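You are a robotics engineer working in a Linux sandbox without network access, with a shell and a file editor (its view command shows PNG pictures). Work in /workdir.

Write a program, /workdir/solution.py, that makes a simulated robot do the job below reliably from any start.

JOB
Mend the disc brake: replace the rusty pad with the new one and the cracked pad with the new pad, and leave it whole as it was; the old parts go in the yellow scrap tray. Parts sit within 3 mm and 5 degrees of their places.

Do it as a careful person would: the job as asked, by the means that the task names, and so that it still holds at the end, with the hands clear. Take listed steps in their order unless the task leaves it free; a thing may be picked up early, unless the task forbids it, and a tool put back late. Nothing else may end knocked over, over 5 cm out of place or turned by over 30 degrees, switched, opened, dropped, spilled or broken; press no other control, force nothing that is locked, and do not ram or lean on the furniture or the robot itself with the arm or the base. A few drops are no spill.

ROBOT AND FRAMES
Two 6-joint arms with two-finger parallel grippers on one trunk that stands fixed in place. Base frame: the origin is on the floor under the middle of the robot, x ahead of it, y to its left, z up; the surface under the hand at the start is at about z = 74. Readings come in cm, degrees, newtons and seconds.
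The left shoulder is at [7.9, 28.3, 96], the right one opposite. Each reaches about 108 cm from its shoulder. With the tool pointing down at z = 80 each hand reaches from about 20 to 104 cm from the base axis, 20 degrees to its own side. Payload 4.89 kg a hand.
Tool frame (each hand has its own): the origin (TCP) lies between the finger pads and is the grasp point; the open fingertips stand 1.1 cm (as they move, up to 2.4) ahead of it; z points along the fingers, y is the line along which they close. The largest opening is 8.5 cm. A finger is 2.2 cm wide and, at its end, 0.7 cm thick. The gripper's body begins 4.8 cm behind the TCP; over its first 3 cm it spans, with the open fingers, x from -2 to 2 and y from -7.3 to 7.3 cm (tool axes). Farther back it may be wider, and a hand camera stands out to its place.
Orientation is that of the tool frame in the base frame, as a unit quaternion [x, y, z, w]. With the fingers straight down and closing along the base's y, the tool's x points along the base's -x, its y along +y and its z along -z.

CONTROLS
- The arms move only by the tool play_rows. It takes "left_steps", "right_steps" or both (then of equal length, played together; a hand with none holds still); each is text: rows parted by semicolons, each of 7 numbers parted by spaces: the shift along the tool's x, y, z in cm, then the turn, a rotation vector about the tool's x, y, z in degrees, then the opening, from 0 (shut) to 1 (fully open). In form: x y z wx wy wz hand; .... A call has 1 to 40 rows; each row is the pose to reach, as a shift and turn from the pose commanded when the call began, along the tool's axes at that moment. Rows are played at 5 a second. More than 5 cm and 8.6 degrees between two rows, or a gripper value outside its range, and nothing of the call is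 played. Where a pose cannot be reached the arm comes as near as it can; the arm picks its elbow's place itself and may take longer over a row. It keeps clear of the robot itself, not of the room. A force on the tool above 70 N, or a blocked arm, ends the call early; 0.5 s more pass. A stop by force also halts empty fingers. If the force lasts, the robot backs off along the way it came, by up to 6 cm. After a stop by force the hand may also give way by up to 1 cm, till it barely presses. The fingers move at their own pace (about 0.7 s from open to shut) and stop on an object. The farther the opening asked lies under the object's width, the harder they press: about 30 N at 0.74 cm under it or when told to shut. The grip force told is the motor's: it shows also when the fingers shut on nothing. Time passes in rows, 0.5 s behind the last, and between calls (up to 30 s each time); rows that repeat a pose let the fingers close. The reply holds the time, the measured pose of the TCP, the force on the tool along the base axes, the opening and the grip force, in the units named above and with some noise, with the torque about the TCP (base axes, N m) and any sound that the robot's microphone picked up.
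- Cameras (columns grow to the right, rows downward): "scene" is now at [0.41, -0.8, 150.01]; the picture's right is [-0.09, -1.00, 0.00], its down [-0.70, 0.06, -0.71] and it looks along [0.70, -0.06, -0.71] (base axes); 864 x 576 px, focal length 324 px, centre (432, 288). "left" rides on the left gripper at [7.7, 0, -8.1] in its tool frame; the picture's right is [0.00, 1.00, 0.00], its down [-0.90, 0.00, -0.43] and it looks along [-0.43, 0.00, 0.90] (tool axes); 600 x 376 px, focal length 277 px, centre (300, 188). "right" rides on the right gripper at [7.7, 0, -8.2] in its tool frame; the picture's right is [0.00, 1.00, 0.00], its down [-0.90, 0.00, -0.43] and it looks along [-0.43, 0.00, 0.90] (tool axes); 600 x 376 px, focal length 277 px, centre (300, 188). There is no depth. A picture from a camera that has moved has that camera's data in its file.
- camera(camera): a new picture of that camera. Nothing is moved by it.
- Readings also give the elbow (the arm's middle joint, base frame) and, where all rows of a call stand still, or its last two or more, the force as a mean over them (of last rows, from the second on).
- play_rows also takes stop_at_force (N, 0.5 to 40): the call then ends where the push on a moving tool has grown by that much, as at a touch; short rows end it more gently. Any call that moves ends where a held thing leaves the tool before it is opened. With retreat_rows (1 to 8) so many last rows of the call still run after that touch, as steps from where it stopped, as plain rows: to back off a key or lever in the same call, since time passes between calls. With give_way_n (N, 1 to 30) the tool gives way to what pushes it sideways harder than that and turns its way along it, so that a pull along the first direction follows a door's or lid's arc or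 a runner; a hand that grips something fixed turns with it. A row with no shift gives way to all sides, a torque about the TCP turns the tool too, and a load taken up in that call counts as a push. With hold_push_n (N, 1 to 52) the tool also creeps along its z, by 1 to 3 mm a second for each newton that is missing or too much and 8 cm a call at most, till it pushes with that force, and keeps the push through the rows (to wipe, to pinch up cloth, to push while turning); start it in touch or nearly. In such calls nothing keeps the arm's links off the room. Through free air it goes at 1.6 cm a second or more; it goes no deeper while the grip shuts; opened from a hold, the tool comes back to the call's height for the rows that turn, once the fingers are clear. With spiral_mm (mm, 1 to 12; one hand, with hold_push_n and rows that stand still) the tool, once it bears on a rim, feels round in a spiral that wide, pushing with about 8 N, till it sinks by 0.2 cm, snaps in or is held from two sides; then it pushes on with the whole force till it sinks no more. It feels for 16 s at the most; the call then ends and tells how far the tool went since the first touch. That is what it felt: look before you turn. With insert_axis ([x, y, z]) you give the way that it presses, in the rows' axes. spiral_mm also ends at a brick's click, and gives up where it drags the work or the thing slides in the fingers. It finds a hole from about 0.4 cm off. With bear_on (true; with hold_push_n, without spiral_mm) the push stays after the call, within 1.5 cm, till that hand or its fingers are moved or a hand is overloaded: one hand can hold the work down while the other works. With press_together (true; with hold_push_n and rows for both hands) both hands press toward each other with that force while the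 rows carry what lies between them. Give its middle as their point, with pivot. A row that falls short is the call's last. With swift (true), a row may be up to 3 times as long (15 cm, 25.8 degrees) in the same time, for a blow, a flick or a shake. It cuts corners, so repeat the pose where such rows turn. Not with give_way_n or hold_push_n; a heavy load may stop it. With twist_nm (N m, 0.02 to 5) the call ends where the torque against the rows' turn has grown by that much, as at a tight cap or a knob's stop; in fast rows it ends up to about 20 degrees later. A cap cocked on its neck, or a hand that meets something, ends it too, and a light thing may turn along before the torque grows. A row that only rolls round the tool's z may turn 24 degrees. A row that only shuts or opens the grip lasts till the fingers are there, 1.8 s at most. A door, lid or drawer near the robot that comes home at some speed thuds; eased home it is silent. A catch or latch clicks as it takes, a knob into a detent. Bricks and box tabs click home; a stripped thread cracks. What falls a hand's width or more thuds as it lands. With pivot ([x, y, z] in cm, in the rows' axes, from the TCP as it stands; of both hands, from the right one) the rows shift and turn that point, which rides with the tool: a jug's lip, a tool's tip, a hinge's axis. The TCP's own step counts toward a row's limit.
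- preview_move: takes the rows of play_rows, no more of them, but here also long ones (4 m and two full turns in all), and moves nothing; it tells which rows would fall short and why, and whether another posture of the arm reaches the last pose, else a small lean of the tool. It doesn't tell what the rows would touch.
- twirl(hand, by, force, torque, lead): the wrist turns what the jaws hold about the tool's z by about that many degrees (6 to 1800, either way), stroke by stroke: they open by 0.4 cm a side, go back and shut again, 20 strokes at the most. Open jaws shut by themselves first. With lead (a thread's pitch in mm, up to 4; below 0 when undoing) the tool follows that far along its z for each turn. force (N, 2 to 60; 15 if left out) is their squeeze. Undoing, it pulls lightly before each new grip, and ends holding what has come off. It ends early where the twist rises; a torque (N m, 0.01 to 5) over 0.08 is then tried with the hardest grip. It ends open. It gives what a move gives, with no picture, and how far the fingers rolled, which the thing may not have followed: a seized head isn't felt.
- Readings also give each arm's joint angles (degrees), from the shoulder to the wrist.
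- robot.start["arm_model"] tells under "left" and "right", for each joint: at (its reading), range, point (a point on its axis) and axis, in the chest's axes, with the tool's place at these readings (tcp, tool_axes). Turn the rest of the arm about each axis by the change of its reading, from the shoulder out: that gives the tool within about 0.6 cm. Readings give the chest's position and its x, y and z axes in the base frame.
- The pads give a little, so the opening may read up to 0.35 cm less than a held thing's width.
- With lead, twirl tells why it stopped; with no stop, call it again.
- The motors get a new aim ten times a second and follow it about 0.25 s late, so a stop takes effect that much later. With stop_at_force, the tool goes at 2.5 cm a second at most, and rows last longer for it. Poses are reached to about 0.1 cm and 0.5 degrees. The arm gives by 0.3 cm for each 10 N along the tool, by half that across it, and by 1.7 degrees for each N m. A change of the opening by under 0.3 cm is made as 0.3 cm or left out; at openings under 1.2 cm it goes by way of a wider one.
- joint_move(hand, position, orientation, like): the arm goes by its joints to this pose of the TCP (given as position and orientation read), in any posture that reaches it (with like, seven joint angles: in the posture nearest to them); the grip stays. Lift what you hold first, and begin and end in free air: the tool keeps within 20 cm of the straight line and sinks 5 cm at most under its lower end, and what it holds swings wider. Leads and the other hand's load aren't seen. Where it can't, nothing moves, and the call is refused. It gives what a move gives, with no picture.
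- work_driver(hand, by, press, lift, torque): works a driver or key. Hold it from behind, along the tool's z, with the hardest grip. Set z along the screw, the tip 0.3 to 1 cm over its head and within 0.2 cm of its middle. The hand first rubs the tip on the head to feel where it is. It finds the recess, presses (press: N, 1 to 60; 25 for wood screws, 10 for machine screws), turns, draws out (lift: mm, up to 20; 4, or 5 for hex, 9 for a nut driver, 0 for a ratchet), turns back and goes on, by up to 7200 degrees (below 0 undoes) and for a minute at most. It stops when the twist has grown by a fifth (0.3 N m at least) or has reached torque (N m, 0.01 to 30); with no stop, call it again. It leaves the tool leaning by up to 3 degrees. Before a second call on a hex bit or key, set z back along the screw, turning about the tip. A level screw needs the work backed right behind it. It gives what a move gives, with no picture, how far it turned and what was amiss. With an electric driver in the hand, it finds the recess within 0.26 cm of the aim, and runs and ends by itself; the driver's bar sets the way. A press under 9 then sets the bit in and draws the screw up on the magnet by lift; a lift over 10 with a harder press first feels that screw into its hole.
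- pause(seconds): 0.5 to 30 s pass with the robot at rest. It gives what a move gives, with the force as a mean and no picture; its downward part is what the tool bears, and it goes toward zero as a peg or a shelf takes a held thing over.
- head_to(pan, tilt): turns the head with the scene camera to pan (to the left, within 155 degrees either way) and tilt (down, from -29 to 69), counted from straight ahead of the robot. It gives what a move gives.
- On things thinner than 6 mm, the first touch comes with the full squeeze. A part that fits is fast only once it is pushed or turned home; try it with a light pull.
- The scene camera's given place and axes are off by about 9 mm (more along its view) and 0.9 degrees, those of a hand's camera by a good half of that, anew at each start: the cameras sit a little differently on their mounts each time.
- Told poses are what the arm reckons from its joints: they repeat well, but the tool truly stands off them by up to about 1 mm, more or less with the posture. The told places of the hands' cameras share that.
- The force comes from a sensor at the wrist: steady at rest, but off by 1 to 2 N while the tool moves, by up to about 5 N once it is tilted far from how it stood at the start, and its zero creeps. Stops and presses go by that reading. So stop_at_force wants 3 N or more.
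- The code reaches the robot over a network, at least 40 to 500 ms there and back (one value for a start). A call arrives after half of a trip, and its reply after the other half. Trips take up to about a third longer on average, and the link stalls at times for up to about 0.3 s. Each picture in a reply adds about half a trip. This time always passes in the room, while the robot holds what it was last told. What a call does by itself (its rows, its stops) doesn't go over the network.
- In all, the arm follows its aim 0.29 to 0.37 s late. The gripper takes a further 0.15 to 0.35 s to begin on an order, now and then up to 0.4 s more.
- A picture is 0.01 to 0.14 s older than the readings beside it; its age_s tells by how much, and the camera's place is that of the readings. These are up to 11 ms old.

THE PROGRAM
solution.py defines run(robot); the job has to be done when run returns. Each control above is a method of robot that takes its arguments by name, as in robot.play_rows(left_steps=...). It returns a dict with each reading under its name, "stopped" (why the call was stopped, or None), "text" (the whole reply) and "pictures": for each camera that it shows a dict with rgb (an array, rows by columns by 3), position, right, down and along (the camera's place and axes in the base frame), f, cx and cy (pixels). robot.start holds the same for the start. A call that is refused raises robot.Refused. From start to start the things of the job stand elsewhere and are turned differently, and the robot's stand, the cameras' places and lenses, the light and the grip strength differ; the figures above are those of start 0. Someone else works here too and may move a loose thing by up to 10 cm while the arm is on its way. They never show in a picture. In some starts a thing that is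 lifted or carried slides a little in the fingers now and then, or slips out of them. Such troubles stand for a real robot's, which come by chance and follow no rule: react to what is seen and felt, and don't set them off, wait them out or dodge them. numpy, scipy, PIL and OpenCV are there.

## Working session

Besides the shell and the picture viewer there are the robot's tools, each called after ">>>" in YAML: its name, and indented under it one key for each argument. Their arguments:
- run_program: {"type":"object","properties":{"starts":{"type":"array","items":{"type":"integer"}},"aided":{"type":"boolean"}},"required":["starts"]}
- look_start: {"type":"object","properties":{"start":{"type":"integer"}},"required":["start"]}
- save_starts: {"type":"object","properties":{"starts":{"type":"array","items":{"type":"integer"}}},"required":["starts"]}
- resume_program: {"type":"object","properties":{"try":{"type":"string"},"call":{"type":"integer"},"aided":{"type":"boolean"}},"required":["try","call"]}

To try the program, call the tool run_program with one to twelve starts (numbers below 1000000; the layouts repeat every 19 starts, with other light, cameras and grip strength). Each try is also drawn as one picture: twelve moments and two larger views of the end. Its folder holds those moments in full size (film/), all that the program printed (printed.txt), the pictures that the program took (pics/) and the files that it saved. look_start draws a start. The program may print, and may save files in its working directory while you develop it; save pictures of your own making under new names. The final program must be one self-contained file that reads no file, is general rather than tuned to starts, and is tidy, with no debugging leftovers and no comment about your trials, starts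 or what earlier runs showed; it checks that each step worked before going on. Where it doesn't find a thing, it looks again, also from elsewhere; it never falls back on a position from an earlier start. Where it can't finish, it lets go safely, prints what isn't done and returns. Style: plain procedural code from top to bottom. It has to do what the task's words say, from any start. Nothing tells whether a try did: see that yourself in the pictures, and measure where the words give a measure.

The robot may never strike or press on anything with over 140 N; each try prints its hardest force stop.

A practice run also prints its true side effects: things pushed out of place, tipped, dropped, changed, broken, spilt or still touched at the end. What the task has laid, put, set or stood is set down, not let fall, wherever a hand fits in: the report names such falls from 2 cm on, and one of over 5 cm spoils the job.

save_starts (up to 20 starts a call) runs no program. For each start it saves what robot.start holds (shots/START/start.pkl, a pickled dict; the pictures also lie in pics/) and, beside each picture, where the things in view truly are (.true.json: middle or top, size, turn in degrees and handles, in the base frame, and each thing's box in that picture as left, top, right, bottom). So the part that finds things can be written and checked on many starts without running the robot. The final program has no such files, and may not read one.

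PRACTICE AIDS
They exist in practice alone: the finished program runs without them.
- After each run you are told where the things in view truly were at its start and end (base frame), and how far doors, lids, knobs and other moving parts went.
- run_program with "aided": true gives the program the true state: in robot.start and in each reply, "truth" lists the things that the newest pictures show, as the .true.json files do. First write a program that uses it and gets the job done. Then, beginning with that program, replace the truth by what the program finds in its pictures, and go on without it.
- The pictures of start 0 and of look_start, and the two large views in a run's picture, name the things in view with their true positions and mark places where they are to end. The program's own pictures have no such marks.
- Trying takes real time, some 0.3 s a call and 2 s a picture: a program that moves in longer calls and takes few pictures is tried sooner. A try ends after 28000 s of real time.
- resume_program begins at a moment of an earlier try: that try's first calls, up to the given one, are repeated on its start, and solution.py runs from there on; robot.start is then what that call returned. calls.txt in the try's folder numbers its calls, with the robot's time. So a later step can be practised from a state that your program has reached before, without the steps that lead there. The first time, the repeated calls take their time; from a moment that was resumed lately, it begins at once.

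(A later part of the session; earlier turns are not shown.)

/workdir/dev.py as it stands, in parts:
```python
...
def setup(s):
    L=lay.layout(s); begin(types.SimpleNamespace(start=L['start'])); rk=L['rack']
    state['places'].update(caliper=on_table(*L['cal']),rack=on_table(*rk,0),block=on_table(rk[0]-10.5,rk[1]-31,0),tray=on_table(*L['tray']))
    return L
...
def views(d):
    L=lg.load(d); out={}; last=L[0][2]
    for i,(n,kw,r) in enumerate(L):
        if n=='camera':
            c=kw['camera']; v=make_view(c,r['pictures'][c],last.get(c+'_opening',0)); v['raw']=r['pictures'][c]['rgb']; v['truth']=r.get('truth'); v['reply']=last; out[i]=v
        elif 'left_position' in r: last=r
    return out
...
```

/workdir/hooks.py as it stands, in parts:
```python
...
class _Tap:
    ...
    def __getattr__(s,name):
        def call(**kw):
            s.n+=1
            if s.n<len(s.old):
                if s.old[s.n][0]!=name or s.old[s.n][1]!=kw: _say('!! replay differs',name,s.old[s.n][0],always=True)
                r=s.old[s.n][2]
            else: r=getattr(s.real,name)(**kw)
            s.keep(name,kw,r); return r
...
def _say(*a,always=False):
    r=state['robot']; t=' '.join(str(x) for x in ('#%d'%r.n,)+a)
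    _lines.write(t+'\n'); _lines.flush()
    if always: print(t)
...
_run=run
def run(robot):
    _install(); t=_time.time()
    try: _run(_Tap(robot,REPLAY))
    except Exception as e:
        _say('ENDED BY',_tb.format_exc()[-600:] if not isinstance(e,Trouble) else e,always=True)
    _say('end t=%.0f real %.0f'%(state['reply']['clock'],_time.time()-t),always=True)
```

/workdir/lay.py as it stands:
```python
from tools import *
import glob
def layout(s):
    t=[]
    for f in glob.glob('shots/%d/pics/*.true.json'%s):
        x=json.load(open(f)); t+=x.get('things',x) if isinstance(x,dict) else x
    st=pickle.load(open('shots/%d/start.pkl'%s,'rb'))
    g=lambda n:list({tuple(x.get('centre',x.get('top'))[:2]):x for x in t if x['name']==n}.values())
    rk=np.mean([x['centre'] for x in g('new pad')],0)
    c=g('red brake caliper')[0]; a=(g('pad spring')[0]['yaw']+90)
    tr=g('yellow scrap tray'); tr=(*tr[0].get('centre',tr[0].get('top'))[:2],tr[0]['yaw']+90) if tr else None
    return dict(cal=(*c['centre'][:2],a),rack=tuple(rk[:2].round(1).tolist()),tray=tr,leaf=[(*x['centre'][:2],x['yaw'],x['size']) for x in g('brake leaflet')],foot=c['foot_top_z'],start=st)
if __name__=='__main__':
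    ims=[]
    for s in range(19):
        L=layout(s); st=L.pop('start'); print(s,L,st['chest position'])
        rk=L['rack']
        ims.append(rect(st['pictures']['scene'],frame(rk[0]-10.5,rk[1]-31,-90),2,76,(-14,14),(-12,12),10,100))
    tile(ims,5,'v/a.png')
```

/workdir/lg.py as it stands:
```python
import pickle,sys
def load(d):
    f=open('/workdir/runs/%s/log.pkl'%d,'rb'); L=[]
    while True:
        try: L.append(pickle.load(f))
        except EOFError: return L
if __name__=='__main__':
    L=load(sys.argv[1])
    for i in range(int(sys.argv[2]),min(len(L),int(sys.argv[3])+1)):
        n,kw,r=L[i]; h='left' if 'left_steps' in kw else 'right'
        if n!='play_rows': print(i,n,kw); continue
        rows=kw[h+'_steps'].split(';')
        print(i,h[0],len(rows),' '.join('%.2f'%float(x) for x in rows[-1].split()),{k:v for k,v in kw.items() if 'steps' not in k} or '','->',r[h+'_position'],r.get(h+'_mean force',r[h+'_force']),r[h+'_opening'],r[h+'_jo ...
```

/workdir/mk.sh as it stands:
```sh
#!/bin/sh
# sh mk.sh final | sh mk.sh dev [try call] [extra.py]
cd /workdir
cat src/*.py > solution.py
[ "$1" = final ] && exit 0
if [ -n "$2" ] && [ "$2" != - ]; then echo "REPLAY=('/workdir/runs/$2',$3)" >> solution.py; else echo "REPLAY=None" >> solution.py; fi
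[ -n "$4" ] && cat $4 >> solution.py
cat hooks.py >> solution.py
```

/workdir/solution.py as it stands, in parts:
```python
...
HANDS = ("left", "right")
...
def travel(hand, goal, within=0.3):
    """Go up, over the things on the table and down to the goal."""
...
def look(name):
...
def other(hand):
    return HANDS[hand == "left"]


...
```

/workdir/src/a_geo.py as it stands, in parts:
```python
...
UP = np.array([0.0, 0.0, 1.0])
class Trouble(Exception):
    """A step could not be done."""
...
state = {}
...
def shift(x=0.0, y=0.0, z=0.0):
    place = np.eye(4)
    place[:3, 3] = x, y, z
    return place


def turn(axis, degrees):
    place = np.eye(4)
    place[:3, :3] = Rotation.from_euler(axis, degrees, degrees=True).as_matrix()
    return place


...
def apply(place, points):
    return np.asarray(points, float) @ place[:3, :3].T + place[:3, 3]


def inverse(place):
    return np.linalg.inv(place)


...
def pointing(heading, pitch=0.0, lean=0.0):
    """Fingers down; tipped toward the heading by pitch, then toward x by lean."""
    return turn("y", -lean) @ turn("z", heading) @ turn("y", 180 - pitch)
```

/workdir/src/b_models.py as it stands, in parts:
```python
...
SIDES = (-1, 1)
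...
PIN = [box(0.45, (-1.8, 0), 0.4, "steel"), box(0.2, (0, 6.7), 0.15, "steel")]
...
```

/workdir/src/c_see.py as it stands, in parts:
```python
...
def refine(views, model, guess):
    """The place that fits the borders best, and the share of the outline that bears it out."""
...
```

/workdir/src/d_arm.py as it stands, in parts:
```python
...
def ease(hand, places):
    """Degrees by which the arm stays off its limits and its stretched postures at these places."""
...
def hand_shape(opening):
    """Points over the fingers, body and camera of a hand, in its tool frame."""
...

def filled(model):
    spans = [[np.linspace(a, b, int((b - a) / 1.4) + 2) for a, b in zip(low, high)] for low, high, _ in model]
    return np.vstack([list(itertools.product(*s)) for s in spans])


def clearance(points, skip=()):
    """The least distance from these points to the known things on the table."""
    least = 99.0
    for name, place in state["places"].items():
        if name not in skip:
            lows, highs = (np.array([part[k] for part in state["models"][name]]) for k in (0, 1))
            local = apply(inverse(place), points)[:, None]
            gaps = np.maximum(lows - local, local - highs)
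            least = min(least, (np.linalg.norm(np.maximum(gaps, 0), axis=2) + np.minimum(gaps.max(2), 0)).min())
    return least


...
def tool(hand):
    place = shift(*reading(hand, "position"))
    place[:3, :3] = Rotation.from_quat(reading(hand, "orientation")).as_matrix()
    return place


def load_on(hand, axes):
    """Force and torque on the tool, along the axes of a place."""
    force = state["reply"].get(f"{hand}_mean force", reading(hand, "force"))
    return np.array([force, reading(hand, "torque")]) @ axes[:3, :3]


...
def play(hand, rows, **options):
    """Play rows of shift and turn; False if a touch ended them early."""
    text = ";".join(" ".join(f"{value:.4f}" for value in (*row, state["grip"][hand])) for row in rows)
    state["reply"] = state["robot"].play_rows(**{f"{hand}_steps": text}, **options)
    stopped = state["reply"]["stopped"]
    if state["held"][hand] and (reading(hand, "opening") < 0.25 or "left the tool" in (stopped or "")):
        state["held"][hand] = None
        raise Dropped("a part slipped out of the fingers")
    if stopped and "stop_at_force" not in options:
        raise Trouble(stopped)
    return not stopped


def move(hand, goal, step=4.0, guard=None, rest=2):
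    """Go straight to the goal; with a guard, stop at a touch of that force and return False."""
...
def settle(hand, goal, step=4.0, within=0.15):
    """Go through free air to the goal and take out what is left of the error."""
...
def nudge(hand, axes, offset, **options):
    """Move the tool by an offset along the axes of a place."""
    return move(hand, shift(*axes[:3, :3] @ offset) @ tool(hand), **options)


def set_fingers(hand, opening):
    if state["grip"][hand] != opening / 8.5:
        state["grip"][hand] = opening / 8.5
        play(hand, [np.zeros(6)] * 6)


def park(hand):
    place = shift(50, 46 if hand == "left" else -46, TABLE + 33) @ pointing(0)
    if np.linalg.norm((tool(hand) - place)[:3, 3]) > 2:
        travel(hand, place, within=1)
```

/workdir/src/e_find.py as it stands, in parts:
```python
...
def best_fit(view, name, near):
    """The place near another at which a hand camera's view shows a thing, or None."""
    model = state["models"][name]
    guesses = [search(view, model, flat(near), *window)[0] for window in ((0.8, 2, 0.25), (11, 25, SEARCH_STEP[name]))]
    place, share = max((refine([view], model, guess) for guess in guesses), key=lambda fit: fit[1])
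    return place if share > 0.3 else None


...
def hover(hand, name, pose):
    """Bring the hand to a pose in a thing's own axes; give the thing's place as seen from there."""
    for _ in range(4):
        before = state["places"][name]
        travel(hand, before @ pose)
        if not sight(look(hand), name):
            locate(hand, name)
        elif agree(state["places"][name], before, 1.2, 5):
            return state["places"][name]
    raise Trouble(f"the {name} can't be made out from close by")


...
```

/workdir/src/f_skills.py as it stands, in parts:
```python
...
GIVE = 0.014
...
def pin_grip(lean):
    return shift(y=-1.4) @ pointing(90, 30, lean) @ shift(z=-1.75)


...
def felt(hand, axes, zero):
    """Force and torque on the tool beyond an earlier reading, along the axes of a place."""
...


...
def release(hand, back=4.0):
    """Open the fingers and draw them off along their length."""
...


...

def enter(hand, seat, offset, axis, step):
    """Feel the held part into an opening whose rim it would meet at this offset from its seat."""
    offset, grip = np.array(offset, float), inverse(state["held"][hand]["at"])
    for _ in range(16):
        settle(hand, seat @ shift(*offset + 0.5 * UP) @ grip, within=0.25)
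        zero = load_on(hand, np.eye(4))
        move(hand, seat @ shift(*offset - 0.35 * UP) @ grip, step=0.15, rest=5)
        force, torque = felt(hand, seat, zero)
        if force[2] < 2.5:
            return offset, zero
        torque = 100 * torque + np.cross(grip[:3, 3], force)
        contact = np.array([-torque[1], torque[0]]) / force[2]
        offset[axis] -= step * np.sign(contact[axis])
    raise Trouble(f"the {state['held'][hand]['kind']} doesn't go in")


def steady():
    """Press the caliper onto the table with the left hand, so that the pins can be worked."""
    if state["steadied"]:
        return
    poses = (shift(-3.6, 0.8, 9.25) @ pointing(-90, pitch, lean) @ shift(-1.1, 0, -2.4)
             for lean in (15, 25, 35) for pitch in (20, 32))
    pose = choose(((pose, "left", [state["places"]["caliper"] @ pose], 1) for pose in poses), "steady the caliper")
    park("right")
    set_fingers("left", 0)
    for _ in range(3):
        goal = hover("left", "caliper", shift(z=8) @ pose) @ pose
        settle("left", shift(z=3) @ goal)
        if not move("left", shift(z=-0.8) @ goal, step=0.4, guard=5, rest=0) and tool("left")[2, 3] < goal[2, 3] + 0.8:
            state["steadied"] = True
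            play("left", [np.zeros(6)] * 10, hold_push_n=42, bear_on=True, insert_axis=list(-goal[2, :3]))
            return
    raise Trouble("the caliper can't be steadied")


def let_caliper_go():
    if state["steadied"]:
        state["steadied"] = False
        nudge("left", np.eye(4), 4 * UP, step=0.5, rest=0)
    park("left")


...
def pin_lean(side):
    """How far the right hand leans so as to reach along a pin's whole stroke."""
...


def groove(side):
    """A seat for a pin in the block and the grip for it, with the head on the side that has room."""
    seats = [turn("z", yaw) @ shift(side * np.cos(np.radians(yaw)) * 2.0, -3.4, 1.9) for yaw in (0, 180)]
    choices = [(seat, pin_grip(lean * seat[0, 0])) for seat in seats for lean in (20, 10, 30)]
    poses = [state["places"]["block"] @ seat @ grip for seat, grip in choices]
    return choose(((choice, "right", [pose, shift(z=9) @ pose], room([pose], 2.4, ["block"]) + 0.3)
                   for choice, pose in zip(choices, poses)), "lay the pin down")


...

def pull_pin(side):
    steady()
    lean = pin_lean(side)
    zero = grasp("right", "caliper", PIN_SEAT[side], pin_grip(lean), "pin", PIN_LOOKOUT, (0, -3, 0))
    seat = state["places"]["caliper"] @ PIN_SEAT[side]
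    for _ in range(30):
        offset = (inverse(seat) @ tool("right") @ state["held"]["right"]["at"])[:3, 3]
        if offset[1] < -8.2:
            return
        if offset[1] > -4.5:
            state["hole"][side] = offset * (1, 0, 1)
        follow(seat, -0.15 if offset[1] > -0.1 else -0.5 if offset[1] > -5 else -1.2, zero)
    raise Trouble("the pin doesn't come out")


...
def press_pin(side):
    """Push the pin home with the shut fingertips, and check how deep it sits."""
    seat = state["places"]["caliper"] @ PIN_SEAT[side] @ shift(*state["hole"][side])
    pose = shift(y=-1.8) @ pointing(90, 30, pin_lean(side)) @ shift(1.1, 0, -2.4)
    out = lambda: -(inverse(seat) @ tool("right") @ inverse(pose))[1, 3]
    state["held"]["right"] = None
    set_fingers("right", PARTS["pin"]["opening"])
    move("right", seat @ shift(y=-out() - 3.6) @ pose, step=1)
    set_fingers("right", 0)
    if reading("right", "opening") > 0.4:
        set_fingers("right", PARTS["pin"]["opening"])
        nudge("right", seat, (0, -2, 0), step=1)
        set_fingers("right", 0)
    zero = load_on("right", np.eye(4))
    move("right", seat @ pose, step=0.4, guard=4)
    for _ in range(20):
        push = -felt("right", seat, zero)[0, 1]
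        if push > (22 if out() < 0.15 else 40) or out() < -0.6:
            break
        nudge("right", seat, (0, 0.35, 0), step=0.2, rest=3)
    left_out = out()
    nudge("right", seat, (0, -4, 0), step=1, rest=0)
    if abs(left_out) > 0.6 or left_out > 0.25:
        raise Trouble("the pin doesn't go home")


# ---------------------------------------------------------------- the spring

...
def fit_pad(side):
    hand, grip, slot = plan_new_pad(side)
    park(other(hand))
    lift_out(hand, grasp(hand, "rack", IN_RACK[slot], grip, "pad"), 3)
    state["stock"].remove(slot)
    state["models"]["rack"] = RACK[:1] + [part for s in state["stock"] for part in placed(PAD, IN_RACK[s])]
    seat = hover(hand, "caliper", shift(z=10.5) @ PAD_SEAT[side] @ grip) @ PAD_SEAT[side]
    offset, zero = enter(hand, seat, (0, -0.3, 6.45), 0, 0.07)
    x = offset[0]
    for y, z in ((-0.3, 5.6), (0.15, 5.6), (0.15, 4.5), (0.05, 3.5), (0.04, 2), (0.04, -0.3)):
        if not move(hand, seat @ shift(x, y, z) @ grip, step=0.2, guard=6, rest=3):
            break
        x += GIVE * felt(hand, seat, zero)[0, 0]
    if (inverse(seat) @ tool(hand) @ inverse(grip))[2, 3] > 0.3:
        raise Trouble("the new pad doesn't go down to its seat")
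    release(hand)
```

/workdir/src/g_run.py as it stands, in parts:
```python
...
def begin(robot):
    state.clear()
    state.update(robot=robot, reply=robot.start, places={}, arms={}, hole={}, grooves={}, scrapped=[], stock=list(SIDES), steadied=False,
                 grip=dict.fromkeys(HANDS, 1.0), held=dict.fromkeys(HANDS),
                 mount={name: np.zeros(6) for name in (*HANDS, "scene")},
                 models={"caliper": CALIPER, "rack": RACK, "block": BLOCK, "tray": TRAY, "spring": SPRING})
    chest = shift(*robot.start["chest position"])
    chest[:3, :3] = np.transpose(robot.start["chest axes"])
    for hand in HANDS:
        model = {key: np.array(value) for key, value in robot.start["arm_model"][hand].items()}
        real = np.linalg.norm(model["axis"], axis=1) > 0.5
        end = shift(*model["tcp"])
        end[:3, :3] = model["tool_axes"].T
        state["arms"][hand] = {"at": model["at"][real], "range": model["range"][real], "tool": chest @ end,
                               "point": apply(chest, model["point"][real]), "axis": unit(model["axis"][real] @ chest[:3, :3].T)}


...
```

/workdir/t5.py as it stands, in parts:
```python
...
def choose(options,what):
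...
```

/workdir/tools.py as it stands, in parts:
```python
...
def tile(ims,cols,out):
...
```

```bash
cd /workdir && python - <<'E'
from dev import *
for s in (4,5,13,14,16):
    L=setup(s); print(s,L['cal'],L['rack'],L['tray'])
    for side in SIDES:
      for yaw in (0,180):
        seat=turn("z", yaw) @ shift(side * np.cos(np.radians(yaw)) * 2.0, -3.4, 1.9); o=' side%d yaw%d'%(side,yaw)
        for lean in (-10,0,10,20,30,40):
            pose=state["places"]["block"] @ seat @ pin_grip(lean*seat[0,0])
            pts=np.vstack([apply(pose,hand_shape(2.4)),apply(state["places"]["block"] @ seat,filled(PIN))])
            o+='  %d: cal%.1f tray%.1f tab%.1f e%d'%(lean,clearance(pts,['block','tray','rack']),clearance(pts,['block','caliper','rack']),pts[:,2].min()-74,ease('right',[pose]))
        print(o)
E
```

```text
4 (82.6, 3.1, 6.0) (81.5, 22.5) (70.6, -19.9, 0.0)
 side-1 yaw0  -10: cal3.3 tray-0.1 tab0.5 e59  0: cal3.3 tray0.0 tab0.8 e60  10: cal3.3 tray-0.1 tab0.5 e60  20: cal3.3 tray-0.2 tab0.2 e60  30: cal3.3 tray-0.1 tab-0.0 e61  40: cal3.3 tray-0.1 tab-0.2 e61
 side-1 yaw180  -10: cal0.6 tray0.9 tab0.5 e49  0: cal1.0 tray0.9 tab0.8 e60  10: cal0.9 tray0.9 tab0.5 e59  20: cal1.0 tray0.9 tab0.2 e54  30: cal1.3 tray0.9 tab-0.0 e48  40: cal1.7 tray0.9 tab-0.2 e43
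 side1 yaw0  -10: cal1.9 tray-0.1 tab0.5 e59  0: cal1.9 tray0.0 tab0.8 e60  10: cal1.9 tray-0.1 tab0.5 e60  20: cal1.9 tray-0.2 tab0.2 e60  30: cal1.9 tray-0.1 tab-0.0 e61  40: cal1.9 tray-0.1 tab-0.2 e61
 side1 yaw180  -10: cal-0.7 tray0.9 tab0.5 e36  0: cal-0.0 tray0.9 tab0.8 e50  10: cal-0.1 tray0.9 tab0.5 e59  20: cal-0.3 tray0.9 tab0.2 e54  30: cal-0.3 tray0.9 tab-0.0 e49  40: cal-0.2 tray0.9 tab-0.2 e43
5 (83.4, -0.9, 22.0) (81.5, 17.5) (73.0, -28.1, 1.0)
 side-1 yaw0  -10: cal5.5 tray0.3 tab0.5 e60  0: cal5.5 tray0.4 tab0.8 e60  10: cal5.5 tray0.3 tab0.5 e59  20: cal5.5 tray-0.0 tab0.2 e59  30: cal5.5 tray-0.1 tab-0.0 e58  40: cal5.5 tray-0.1 tab-0.2 e57
 side-1 yaw180  -10: cal1.3 tray3.9 tab0.5 e58  0: cal1.9 tray3.9 tab0.8 e63  10: cal2.6 tray3.9 tab0.5 e59  20: cal2.8 tray3.9 tab0.2 e54  30: cal2.9 tray3.9 tab-0.0 e49  40: cal3.1 tray3.9 tab-0.2 e43
 side1 yaw0  -10: cal1.9 tray0.2 tab0.5 e60  0: cal1.9 tray0.3 tab0.8 e60  10: cal1.9 tray0.3 tab0.5 e59  20: cal1.9 tray-0.1 tab0.2 e59  30: cal1.9 tray-0.1 tab-0.0 e58  40: cal1.9 tray-0.1 tab-0.2 e58
 side1 yaw180  -10: cal-0.6 tray3.9 tab0.5 e48  0: cal-0.0 tray3.9 tab0.8 e59  10: cal0.2 tray3.9 tab0.5 e59  20: cal0.5 tray3.9 tab0.2 e54  30: cal0.7 tray3.9 tab-0.0 e49  40: cal1.0 tray3.9 tab-0.2 e44
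13 (78.2, 10.9, 0.0) (81.5, 32.5) (79.0, -15.7, -2.0)
 side-1 yaw0  -10: cal1.1 tray1.4 tab0.5 e58  0: cal1.1 tray1.6 tab0.8 e60  10: cal1.1 tray1.7 tab0.5 e62  20: cal1.1 tray1.8 tab0.2 e64  30: cal1.1 tray1.9 tab-0.0 e67  40: cal1.1 tray2.1 tab-0.2 e69
 side-1 yaw180  -10: cal-0.6 tray6.1 tab0.5 e15  0: cal-0.4 tray6.1 tab0.8 e36  10: cal-0.3 tray6.1 tab0.5 e48  20: cal-0.4 tray6.1 tab0.2 e54  30: cal-0.4 tray6.1 tab-0.0 e48  40: cal-0.3 tray6.1 tab-0.2 e41
 side1 yaw0  -10: cal1.1 tray1.5 tab0.5 e58  0: cal1.1 tray1.6 tab0.8 e60  10: cal1.1 tray1.1 tab0.5 e62  20: cal1.1 tray0.6 tab0.2 e64  30: cal1.1 tray-0.0 tab-0.0 e66  40: cal1.1 tray0.2 tab-0.2 e68
 side1 yaw180  -10: cal-1.2 tray6.2 tab0.5 e-1  0: cal-1.2 tray6.2 tab0.8 e19  10: cal-1.2 tray6.2 tab0.5 e38  20: cal-1.0 tray6.2 tab0.2 e49  30: cal-1.0 tray6.2 tab-0.0 e48  40: cal-1.0 tray6.2 tab-0.2 e42
14 (82.3, 8.4, -4.0) (91.5, 22.5) (84.1, -28.7, -6.0)
 side-1 yaw0  -10: cal8.2 tray2.5 tab0.5 e59  0: cal8.2 tray1.9 tab0.8 e60  10: cal8.2 tray1.2 tab0.5 e60  20: cal8.2 tray0.6 tab0.2 e60  30: cal8.2 tray0.0 tab-0.0 e61  40: cal8.2 tray-0.1 tab-0.2 e61
 side-1 yaw180  -10: cal-0.6 tray8.8 tab0.5 e-1  0: cal-0.6 tray8.8 tab0.8 e31  10: cal-0.6 tray8.8 tab0.5 e46  20: cal-0.6 tray8.8 tab0.2 e54  30: cal-0.5 tray8.8 tab-0.0 e49  40: cal-0.5 tray8.8 tab-0.2 e44
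 side1 yaw0  -10: cal7.9 tray3.2 tab0.5 e57  0: cal7.9 tray3.6 tab0.8 e60  10: cal7.9 tray3.3 tab0.5 e60  20: cal7.9 tray2.7 tab0.2 e60  30: cal7.9 tray2.0 tab-0.0 e61  40: cal7.9 tray0.8 tab-0.2 e61
 side1 yaw180  -10: cal-0.7 tray9.2 tab0.5 e-1  0: cal-0.5 tray9.2 tab0.8 e-1  10: cal-0.5 tray9.2 tab0.5 e32  20: cal-1.1 tray9.2 tab0.2 e46  30: cal-1.1 tray9.2 tab-0.0 e49  40: cal-1.1 tray9.2 tab-0.2 e44
16 (80.6, 19.0, -8.0) (86.5, 32.5) (80.0, -13.8, 13.0)
 side-1 yaw0  -10: cal9.4 tray0.4 tab0.5 e58  0: cal9.4 tray1.0 tab0.8 e60  10: cal9.4 tray1.1 tab0.5 e62  20: cal9.4 tray0.6 tab0.2 e64  30: cal9.4 tray0.3 tab-0.0 e66  40: cal9.4 tray0.2 tab-0.2 e68
 side-1 yaw180  -10: cal-0.9 tray5.5 tab0.5 e-1  0: cal-0.6 tray5.5 tab0.8 e13  10: cal-0.4 tray5.5 tab0.5 e34  20: cal-0.3 tray5.5 tab0.2 e46  30: cal-0.2 tray5.5 tab-0.0 e48  40: cal-0.2 tray5.5 tab-0.2 e42
 side1 yaw0  -10: cal8.8 tray0.3 tab0.5 e58  0: cal8.8 tray0.7 tab0.8 e60  10: cal8.8 tray0.9 tab0.5 e62  20: cal8.8 tray0.5 tab0.2 e64  30: cal8.8 tray0.1 tab-0.0 e66  40: cal8.8 tray-0.0 tab-0.2 e67
 side1 yaw180  -10: cal-0.7 tray4.6 tab0.5 e-1  0: cal-0.8 tray4.6 tab0.8 e-1  10: cal-0.7 tray4.6 tab0.5 e16  20: cal-0.7 tray4.6 tab0.2 e35  30: cal-0.6 tray4.6 tab-0.0 e45  40: cal-0.6 tray4.6 tab-0.2 e42
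```

```bash
cd /workdir && python - <<'E'
from dev import *
V=views('022_start4')
tile([V[39]['raw'],V[77]['raw'],V[115]['raw'],V[45]['raw'] if 45 in V else V[37]['raw']],2,'v/a.png'); print(list(V))
E
```

```text
[3, 5, 7, 9, 11, 13, 15, 17, 19, 22, 24, 26, 28, 30, 33, 35, 37, 39, 43, 49, 77, 85, 90, 115]
```

View /workdir/v/a.png

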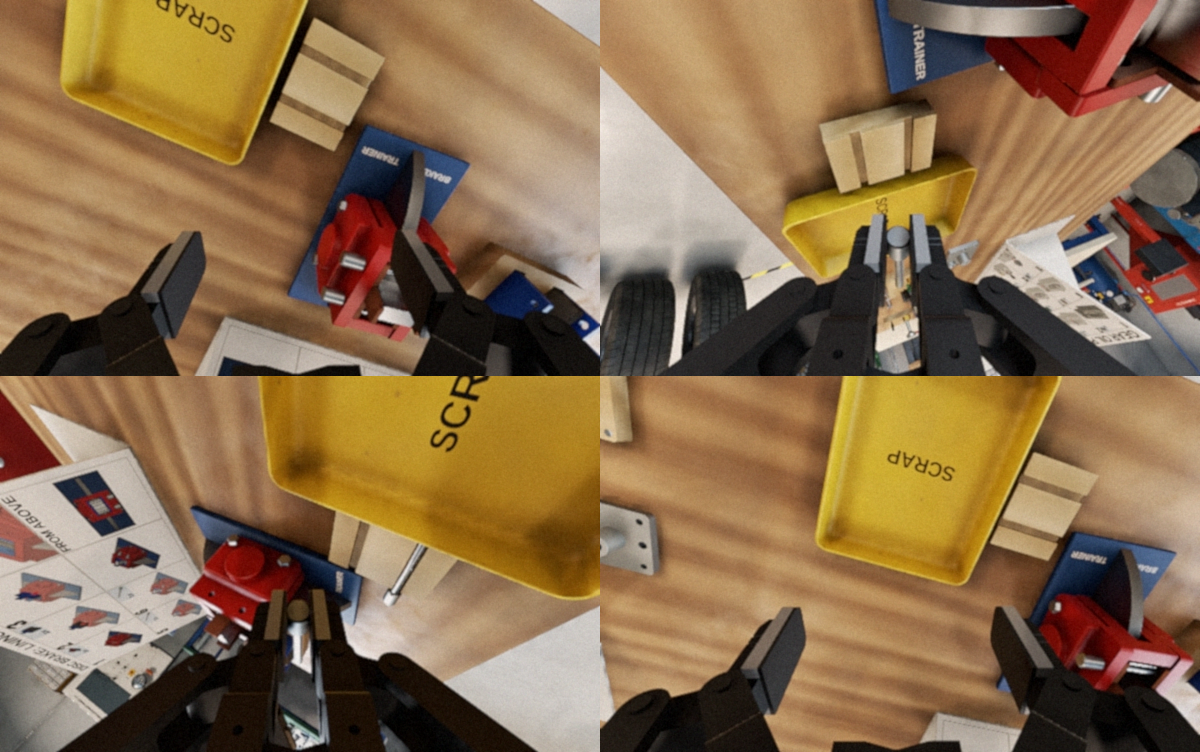

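```bash
cd /workdir && python - <<'E'
from dev import *
def pg(lean,pitch): return shift(y=-1.4) @ pointing(90, pitch, lean) @ shift(z=-1.75)
for s in (1,4,5,7,13,14,16):
    L=setup(s)
    for side in SIDES:
      o='%d side%d'%(s,side)
      for yaw in (0,180):
        seat=turn("z", yaw) @ shift(side * np.cos(np.radians(yaw)) * 2.0, -3.4, 1.9); o+=' || yaw%d'%yaw
        for pitch in (30,18,8):
          o+=' p%d:'%pitch
          for lean in (0,10,20):
            pose=state["places"]["block"] @ seat @ pg(lean*seat[0,0],pitch)
            pts=np.vstack([apply(pose,hand_shape(2.4)),apply(state["places"]["block"] @ seat,filled(PIN))])
            o+=' %.1f'%(clearance(pts,['block']))
      print(o)
for p in (30,18,8):
    pts=apply(pg(0,p),hand_shape(1.2)); print(p,pts[:,1].max(),pts[pts[:,2]<.9,1].max(),pts[:,2].min())
E
```

```text
1 side-1 || yaw0 p30: 3.0 3.7 4.4 p18: 3.4 4.1 4.6 p8: 3.6 4.4 4.7 || yaw180 p30: 3.5 4.1 4.3 p18: 3.9 4.3 4.3 p8: 4.1 4.3 4.3
1 side1 || yaw0 p30: 0.2 0.3 0.4 p18: 0.2 0.3 0.6 p8: 0.2 0.4 0.8 || yaw180 p30: 0.6 1.1 1.3 p18: 0.6 1.0 1.2 p8: 0.5 0.9 1.2
4 side-1 || yaw0 p30: 0.0 -0.1 -0.2 p18: -0.1 -0.1 -0.1 p8: 0.0 0.0 0.0 || yaw180 p30: 0.9 0.9 0.9 p18: 0.9 0.9 0.9 p8: 0.9 0.9 0.9
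4 side1 || yaw0 p30: 0.0 -0.1 -0.2 p18: -0.1 -0.1 -0.1 p8: 0.0 0.0 0.0 || yaw180 p30: -0.0 -0.1 -0.3 p18: 0.1 -0.1 -0.2 p8: 0.3 0.1 -0.1
5 side-1 || yaw0 p30: 0.4 0.3 -0.0 p18: 0.9 0.7 0.1 p8: 1.1 1.1 0.6 || yaw180 p30: 1.9 2.6 2.8 p18: 2.4 2.8 2.8 p8: 2.9 2.8 2.9
5 side1 || yaw0 p30: 0.3 0.3 -0.1 p18: 0.8 0.7 0.1 p8: 1.0 1.0 0.6 || yaw180 p30: -0.0 0.2 0.5 p18: 0.1 0.4 0.6 p8: 0.3 0.5 0.8
7 side-1 || yaw0 p30: 1.1 1.8 2.2 p18: 1.6 2.2 2.4 p8: 2.1 2.3 2.5 || yaw180 p30: 3.9 4.5 4.9 p18: 4.6 4.8 5.0 p8: 4.8 4.9 4.9
7 side1 || yaw0 p30: 0.2 0.5 0.5 p18: 0.6 0.5 0.7 p8: 0.6 0.7 0.9 || yaw180 p30: 2.0 2.8 3.4 p18: 3.1 4.0 4.0 p8: 3.7 4.0 4.0
13 side-1 || yaw0 p30: 1.1 1.1 1.1 p18: 1.1 1.1 1.1 p8: 1.1 1.1 1.1 || yaw180 p30: -0.4 -0.3 -0.4 p18: 0.1 -0.2 -0.3 p8: 0.1 -0.0 -0.3
13 side1 || yaw0 p30: 1.1 1.1 0.6 p18: 1.1 1.1 1.1 p8: 1.1 1.1 1.1 || yaw180 p30: -1.2 -1.2 -1.0 p18: -1.1 -1.1 -1.1 p8: -1.2 -1.2 -1.2
14 side-1 || yaw0 p30: 1.9 1.2 0.6 p18: 4.4 3.8 3.1 p8: 5.3 5.1 4.9 || yaw180 p30: -0.6 -0.6 -0.6 p18: -0.2 -0.3 -0.5 p8: -0.1 0.0 0.2
14 side1 || yaw0 p30: 3.6 3.3 2.7 p18: 4.8 4.3 3.9 p8: 5.6 5.2 4.7 || yaw180 p30: -0.5 -0.5 -1.1 p18: -0.5 -0.6 -0.7 p8: -0.4 -0.5 -0.8
16 side-1 || yaw0 p30: 1.0 1.1 0.6 p18: 1.8 2.2 2.3 p8: 2.3 2.3 2.5 || yaw180 p30: -0.6 -0.4 -0.3 p18: -0.5 0.4 1.1 p8: 0.1 0.9 2.1
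16 side1 || yaw0 p30: 0.7 0.9 0.5 p18: 1.1 1.3 1.4 p8: 1.4 1.5 1.6 || yaw180 p30: -0.8 -0.7 -0.7 p18: -0.8 -0.6 -0.5 p8: -0.9 0.0 0.1
30 -0.12237205583711708 -0.12237205583711708 -1.112916512459885
18 -0.15297678573161466 -0.15297678573161466 -0.9581054294042923
8 1.2319691607976586 -0.2202426087602296 -0.7967646557380923
```

```bash
cd /workdir && cp -r src src_022 && python - <<'E'
import re
def sub(f,a,b):
    s=open('src/'+f).read(); assert s.count(a)==1,(f,a,s.count(a)); open('src/'+f,'w').write(s.replace(a,b))
# room: depth from the top, denser points
sub('d_arm.py','''def filled(model):
    spans = [[np.linspace(a, b, int((b - a) / 1.4) + 2) for a, b in zip(low, high)] for low, high, _ in model]
''','''def filled(model):
    spans = [[np.linspace(a, b, min(int((b - a) / 0.6) + 2, 7)) for a, b in zip(low, high)] for low, high, _ in model]
''')
sub('d_arm.py','''    """The least distance from these points to the known things on the table."""''','''    """The least distance from these points to the known things; inside one, the depth under its top."""''')
sub('d_arm.py','''            gaps = np.maximum(lows - local, local - highs)
            least = min(least, (np.linalg.norm(np.maximum(gaps, 0), axis=2) + np.minimum(gaps.max(2), 0)).min())
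''','''            gaps = np.linalg.norm(np.maximum(np.maximum(lows - local, local - highs), 0), axis=2)
            least = min(least, np.where(gaps > 0, gaps, (local - highs)[..., 2]).min())
''')
sub('d_arm.py','''    stopped = state["reply"]["stopped"]
''','''    stopped = state["reply"]["stopped"]
    state["snapped"] |= "snap" in state["reply"]["text"]
''')
sub('g_run.py','steadied=False,','steadied=None, snapped=False,')
sub('e_find.py','''    place, share = max((refine([view], model, guess) for guess in guesses), key=lambda fit: fit[1])
''','''    close, far = (refine([view], model, guess) for guess in guesses)
    place, share = far if far[1] > close[1] + 0.12 else close
''')
sub('e_find.py','''    for _ in range(4):
        before = state["places"][name]
''','''    slant = np.degrees(np.arccos(-pose[2, :3] @ (-0.43, 0, 0.9)))
    pose = pose @ turn("y", max(0, slant - 58))
    for _ in range(4):
        before = state["places"][name]
''')
sub('f_skills.py','shift(z=-1.75)','shift(z=-1.9)')
s=open('src/f_skills.py').read()
a=s.index('def enter('); b=s.index('def let_caliper_go')
s=s[:a]+'''def enter(hand, seat, offset, axis, step):
    """Feel the held part into an opening whose rim it would meet at this offset from its seat."""
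    offset, grip = np.array(offset, float), inverse(state["held"][hand]["at"])
    depth = lambda: offset[2] - (inverse(seat) @ tool(hand) @ inverse(grip))[2, 3]
    for _ in range(16):
        settle(hand, seat @ shift(*offset + 0.5 * UP) @ grip, within=0.25)
        zero = load_on(hand, np.eye(4))
        for poke in (0.35, 0.55, 0.8):
            move(hand, seat @ shift(*offset - poke * UP) @ grip, step=0.15, rest=4)
            force, torque = felt(hand, seat, zero)
            if force[2] > 3:
                break
        if depth() > 0.6:
            return offset, zero
        torque = 100 * torque + np.cross(grip[:3, 3], force)
        offset[axis] -= step * np.sign((-torque[1], torque[0])[axis])
    raise Trouble(f"the {state['held'][hand]['kind']} doesn't go in")


def steady(side, against):
    """Hold the caliper down beside a pin with the left hand, leaning against the way the pin will go."""
    if state["steadied"] == (side, against):
        return
    park("right")
    poses = (shift(3.75 * side, 0.8, 9.25) @ pointing(-90, pitch, lean) @ shift(-1.1, 0, -2.4)
             for lean in (15, 25, 35) for pitch in (20, 32))
    pose = choose(((pose, "left", [state["places"]["caliper"] @ pose], 1) for pose in poses), "steady the caliper")
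    if state["steadied"]:
        state["steadied"] = None
        nudge("left", np.eye(4), 4 * UP, step=0.5, rest=0)
    set_fingers("left", 0)
    for _ in range(3):
        caliper = hover("left", "caliper", shift(z=8) @ pose)
        goal = caliper @ pose
        settle("left", shift(z=3) @ goal)
        zero = load_on("left", np.eye(4))
        if not move("left", shift(z=-0.8) @ goal, step=0.4, guard=5, rest=0) and tool("left")[2, 3] < goal[2, 3] + 0.8:
            state["steadied"] = (side, against)
            press = {"hold_push_n": 48, "bear_on": True, "insert_axis": list(-goal[2, :3])}
            play("left", [np.zeros(6)] * 10, **press)
            sideways = (felt("left", caliper, zero)[0] - (0, 6 * against, 0)) * (1, 1, 0)
            play("left", [np.r_[0.025 * sideways @ pose[:3, :3], 0, 0, 0]] * 8, **press)
            return
    raise Trouble("the caliper can't be steadied")


'''+s[b:]
s=s.replace('''        state["steadied"] = False
''','''        state["steadied"] = None
''')
s=s.replace('for lean in (20, 10, 30)]','for lean in (20, 10, 0)]')
s=s.replace('''def pull_pin(side):
    steady()''','''def pull_pin(side):
    steady(side, -1)''')
s=s.replace('''    else:
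        steady()''','''    else:
        steady(side, 1)''')
s=s.replace('''    steady()
    grip = pin_grip(pin_lean(side))''','''    steady(side, 1)
    state["snapped"] = False
    grip = pin_grip(pin_lean(side))''')
a=s.index('    for _ in range(20):\n        push = -felt("right", seat, zero)[0, 1]\n        if push > (22'); b=s.index('# ---------------------------------------------------------------- the spring')
s=s[:a]+'''    for _ in range(24):
        if -felt("right", seat, zero)[0, 1] > (16 if state["snapped"] else 38) or out() < -1.2:
            break
        nudge("right", seat, (0, 0.35, 0), step=0.2, rest=3)
    home = state["snapped"] or abs(out()) < 0.2
    nudge("right", seat, (0, -4, 0), step=1, rest=0)
    if not home:
        raise Trouble("the pin doesn't go home")


'''+s[b:]
a=s.index('    x = offset[0]\n')
s=s[:a]+'''    x = offset[0]
    for outward in (0.15, 0.35, 0.55, 0.25):
        for y, z in ((outward, 5.5), (outward, 4.3), (0.05, 3.5), (0.04, 2), (0.04, -0.4)):
            if not move(hand, seat @ shift(x, y, z) @ grip, step=0.2, guard=6, rest=3):
                break
            x += GIVE * felt(hand, seat, zero)[0, 0]
        if (inverse(seat) @ tool(hand) @ inverse(grip))[2, 3] < 0.3:
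            release(hand)
            return
        move(hand, seat @ shift(x, 0, 5.6) @ grip, step=0.4)
        x += GIVE * felt(hand, seat, zero)[0, 0]
    raise Trouble("the new pad doesn't go down to its seat")


'''
open('src/f_skills.py','w').write(s)
E
python - <<'E'
from dev import *
for p in (0,25,45):
    pose=pointing(90,p); sl=np.degrees(np.arccos(-pose[2, :3] @ (-0.43, 0, 0.9))); q=pose@turn('y',max(0,sl-58)); print(sl,np.degrees(np.arccos(-q[2, :3] @ (-0.43, 0, 0.9))))
E
python t5.py
```

```text
25.841932763167126 25.841932763167126
50.65776300965883 50.65776300965883
70.58912297704899 58.03986202572287
0 v6 v6 pin20(e68 g5.7 n1) gr1(e62 g1.1 n1) spr l-90/0(e61 g2.2 n1) old r+90/25q0 s-1 t30(e34 g1.4 n1) old r-90/25q0 s1 t30(e44 g2.2 n1) new l-90/15s1(e62 g7.0 n1) new l+90/15s-1(e61 g3.6 n1) 0.6s
1 v6 v6 pin20(e34 g3.9 n1) gr1(e62 g0.8 n1) spr l-90/0(e46 g2.2 n1) old l-90/25q1 s-1 t55(e32 g1.1 n45) old l+90/35q1 s1 t55(e29 g0.7 n13) new l-90/15s1(e60 g7.3 n1) new l+90/15s-1(e53 g5.2 n1) 2.3s
2 v6 v6 pin20(e67 g4.8 n1) gr1(e62 g1.1 n1) spr l-90/0(e47 g1.7 n1) old r+90/35q0 s-1 t30(e41 g1.8 n9) old r-90/25q0 s1 t55(e33 g2.2 n25) new l-90/15s1(e40 g7.4 n1) new l+90/15s-1(e41 g4.4 n1) 1.7s
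3 v6 v6 pin20(e57 g5.9 n1) gr1(e57 g1.1 n1) spr l-90/0(e39 g2.2 n1) old r+90/25q0 s-1 t30(e43 g1.4 n1) old r+90/25q0 s1 t30(e38 g1.4 n1) new l-90/15s1(e53 g7.4 n1) new l+90/15s-1(e46 g7.4 n1) 0.4s
4 v6 v6 pin20(e59 g6.0 n1) gr-1(e46 g0.4 n6) spr l-90/0(e35 g2.2 n1) old r+90/25q0 s-1 t30(e37 g1.4 n1) old r-90/25q0 s1 t30(e41 g2.2 n1) new l-90/15s1(e49 g7.4 n1) new l+90/15s-1(e42 g7.8 n1) 0.7s
5 v6 v6 pin20(e48 g7.3 n1) gr1(e60 g0.6 n3) spr l-90/8(e37 g2.0 n13) old r+90/35q0 s-1 t30(e28 g1.8 n25) old l+90/15q0 s1 t55(e34 g0.7 n35) new l-90/15s1(e48 g7.2 n1) new l+90/15s-1(e37 g7.8 n1) 2.2s
6 v6 v6 pin20(e67 g4.8 n1) gr1(e62 g1.1 n1) spr l-90/0(e43 g2.2 n1) old r+90/35q0 s-1 t30(e41 g1.8 n9) old r-90/25q2 s-1 t30(e29 g2.2 n2) new l-90/15s1(e37 g7.2 n1) new l+90/15s-1(e38 g5.8 n1) 1.0s
7 v6 v6 pin20(e54 g4.9 n1) gr1(e64 g0.8 n1) spr l-90/0(e44 g2.2 n1) old r+90/45q0 s-1 t30(e32 g2.1 n9) old l+90/25q0 s1 t55(e40 g1.4 n23) new l-90/15s1(e44 g7.5 n1) new l+90/15s-1(e43 g6.8 n1) 1.8s
8 v6 v6 pin20(e77 g4.8 n1) gr1(e57 g1.1 n1) spr r+90/0(e43 g2.2 n1) old r+90/25q0 s-1 t30(e46 g1.4 n1) old r-90/25q2 s-1 t30(e42 g2.2 n2) new r+90/35s1(e34 g5.7 n14) new r-90/25s-1(e37 g3.0 n12) 1.1s
9 v6 v6 pin20(e63 g4.8 n1) gr1(e64 g1.1 n1) spr l-90/0(e41 g2.2 n1) old r+90/35q0 s-1 t30(e41 g1.8 n9) old r-90/25q0 s1 t30(e40 g2.2 n1) new l+90/15s1(e45 g6.6 n2) new l-90/15s-1(e45 g2.9 n2) 1.4s
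10 v6 v6 pin20(e67 g5.4 n1) gr1(e62 g1.1 n1) spr l-90/0(e59 g2.2 n1) old r+90/25q2 s-1 t30(e42 g1.4 n3) old r-90/25q2 s1 t30(e43 g2.2 n1) new l-90/15s1(e62 g7.2 n1) new l+90/15s-1(e60 g6.2 n1) 0.6s
11 v6 v6 pin20(e48 g6.2 n1) gr1(e60 g1.1 n1) spr l-90/0(e30 g2.2 n1) old l-90/25q0 s-1 t55(e36 g2.2 n65) old l+90/25q0 s1 t68(e32 g1.4 n35) new l-90/15s1(e48 g7.1 n1) new l+90/15s-1(e40 g7.1 n1) 3.3s
12 v6 v6 pin20(e61 g7.3 n1) gr1(e57 g1.1 n1) spr l-90/8(e28 g2.0 n13) old r+90/25q2 s-1 t30(e43 g1.4 n3) old r-90/25q2 s1 t30(e43 g2.2 n1) new l-90/15s1(e32 g7.5 n1) new l+90/25s-1(e35 g4.7 n3) 1.0s
13 v6 v6 pin20(e64 g6.0 n1) gr1(e64 g1.0 n1) spr l-90/0(e60 g2.2 n1) old r+90/25q0 s-1 t30(e42 g1.4 n1) old r-90/25q2 s-1 t30(e43 g2.2 n2) new l-90/15s1(e65 g7.8 n1) new l+90/15s-1(e62 g7.8 n1) 0.6s
14 v6 v6 pin20(e64 g4.8 n1) gr1(e60 g1.1 n1) spr l-90/0(e45 g2.2 n1) old r+90/25q0 s-1 t30(e34 g1.4 n1) old r-90/25q2 s-1 t30(e42 g2.2 n2) new l-90/15s1(e32 g7.8 n1) new l+90/25s-1(e32 g5.8 n3) 0.7s
15 v6 v6 pin20(e47 g7.3 n1) gr1(e62 g1.0 n1) spr l-90/0(e29 g2.2 n1) old l-90/25q0 s-1 t55(e28 g2.2 n49) old l+90/15q0 s1 t68(e26 g0.7 n36) new l-90/15s1(e40 g7.1 n1) new l+90/15s-1(e34 g6.6 n1) 3.2s
16 v6 v6 pin20(e61 g4.8 n1) gr1(e64 g0.9 n1) spr l-90/0(e61 g2.2 n1) old r+90/35q0 s-1 t30(e32 g1.8 n9) old r-90/25q0 s1 t30(e28 g2.2 n1) new l-90/15s1(e52 g7.4 n1) new l+90/15s-1(e51 g4.2 n1) 1.1s
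17 v6 v6 pin20(e60 g7.3 n1) gr1(e60 g1.1 n1) spr l-90/8(e31 g2.0 n13) old r+90/35q0 s-1 t30(e32 g1.8 n9) old r-90/25q0 s1 t30(e28 g2.2 n1) new l-90/15s1(e35 g7.2 n1) new l+90/15s-1(e28 g7.8 n1) 1.2s
18 v6 v6 pin20(e59 g7.3 n1) gr1(e60 g1.1 n1) spr l-90/0(e44 g2.2 n1) old r+90/35q2 s-1 t30(e31 g1.8 n11) old r-90/35q2 s1 t30(e36 g2.3 n5) new l-90/15s1(e53 g6.7 n1) new l+90/15s-1(e49 g3.3 n1) 1.0s
```

```bash
cd /workdir && python - <<'E'
s=open('hooks.py').read()
s=s.replace('''always=True)
    _say('end t''','''always=True)
        if isinstance(e,Dropped): _after_drop()
    _say('end t''')
s=s.replace('def run(robot):','''def _after_drop():
    h=[h for h in HANDS if h+' hand' in (state['reply']['stopped'] or '')] or ['right']; h=h[0]; p=tool(h)[:3,3]; _say('drop at',p,always=True)
    try:
        look(h); nudge(h,np.eye(4),(0,0,8)); set_fingers(h,8.5); park(other(h))
        for hd,z in ((0,104),(70,100)):
            travel(h,shift(p[0]-4,p[1],z)@pointing(hd,-10),within=1); look(h)
        park(h); look('scene')
    except Trouble as e: _say(e)
def run(robot):''')
open('hooks.py','w').write(s)
E
sh mk.sh dev; python -c "import ast;ast.parse(open('/workdir/solution.py').read())"
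```

```text
(no output)
```

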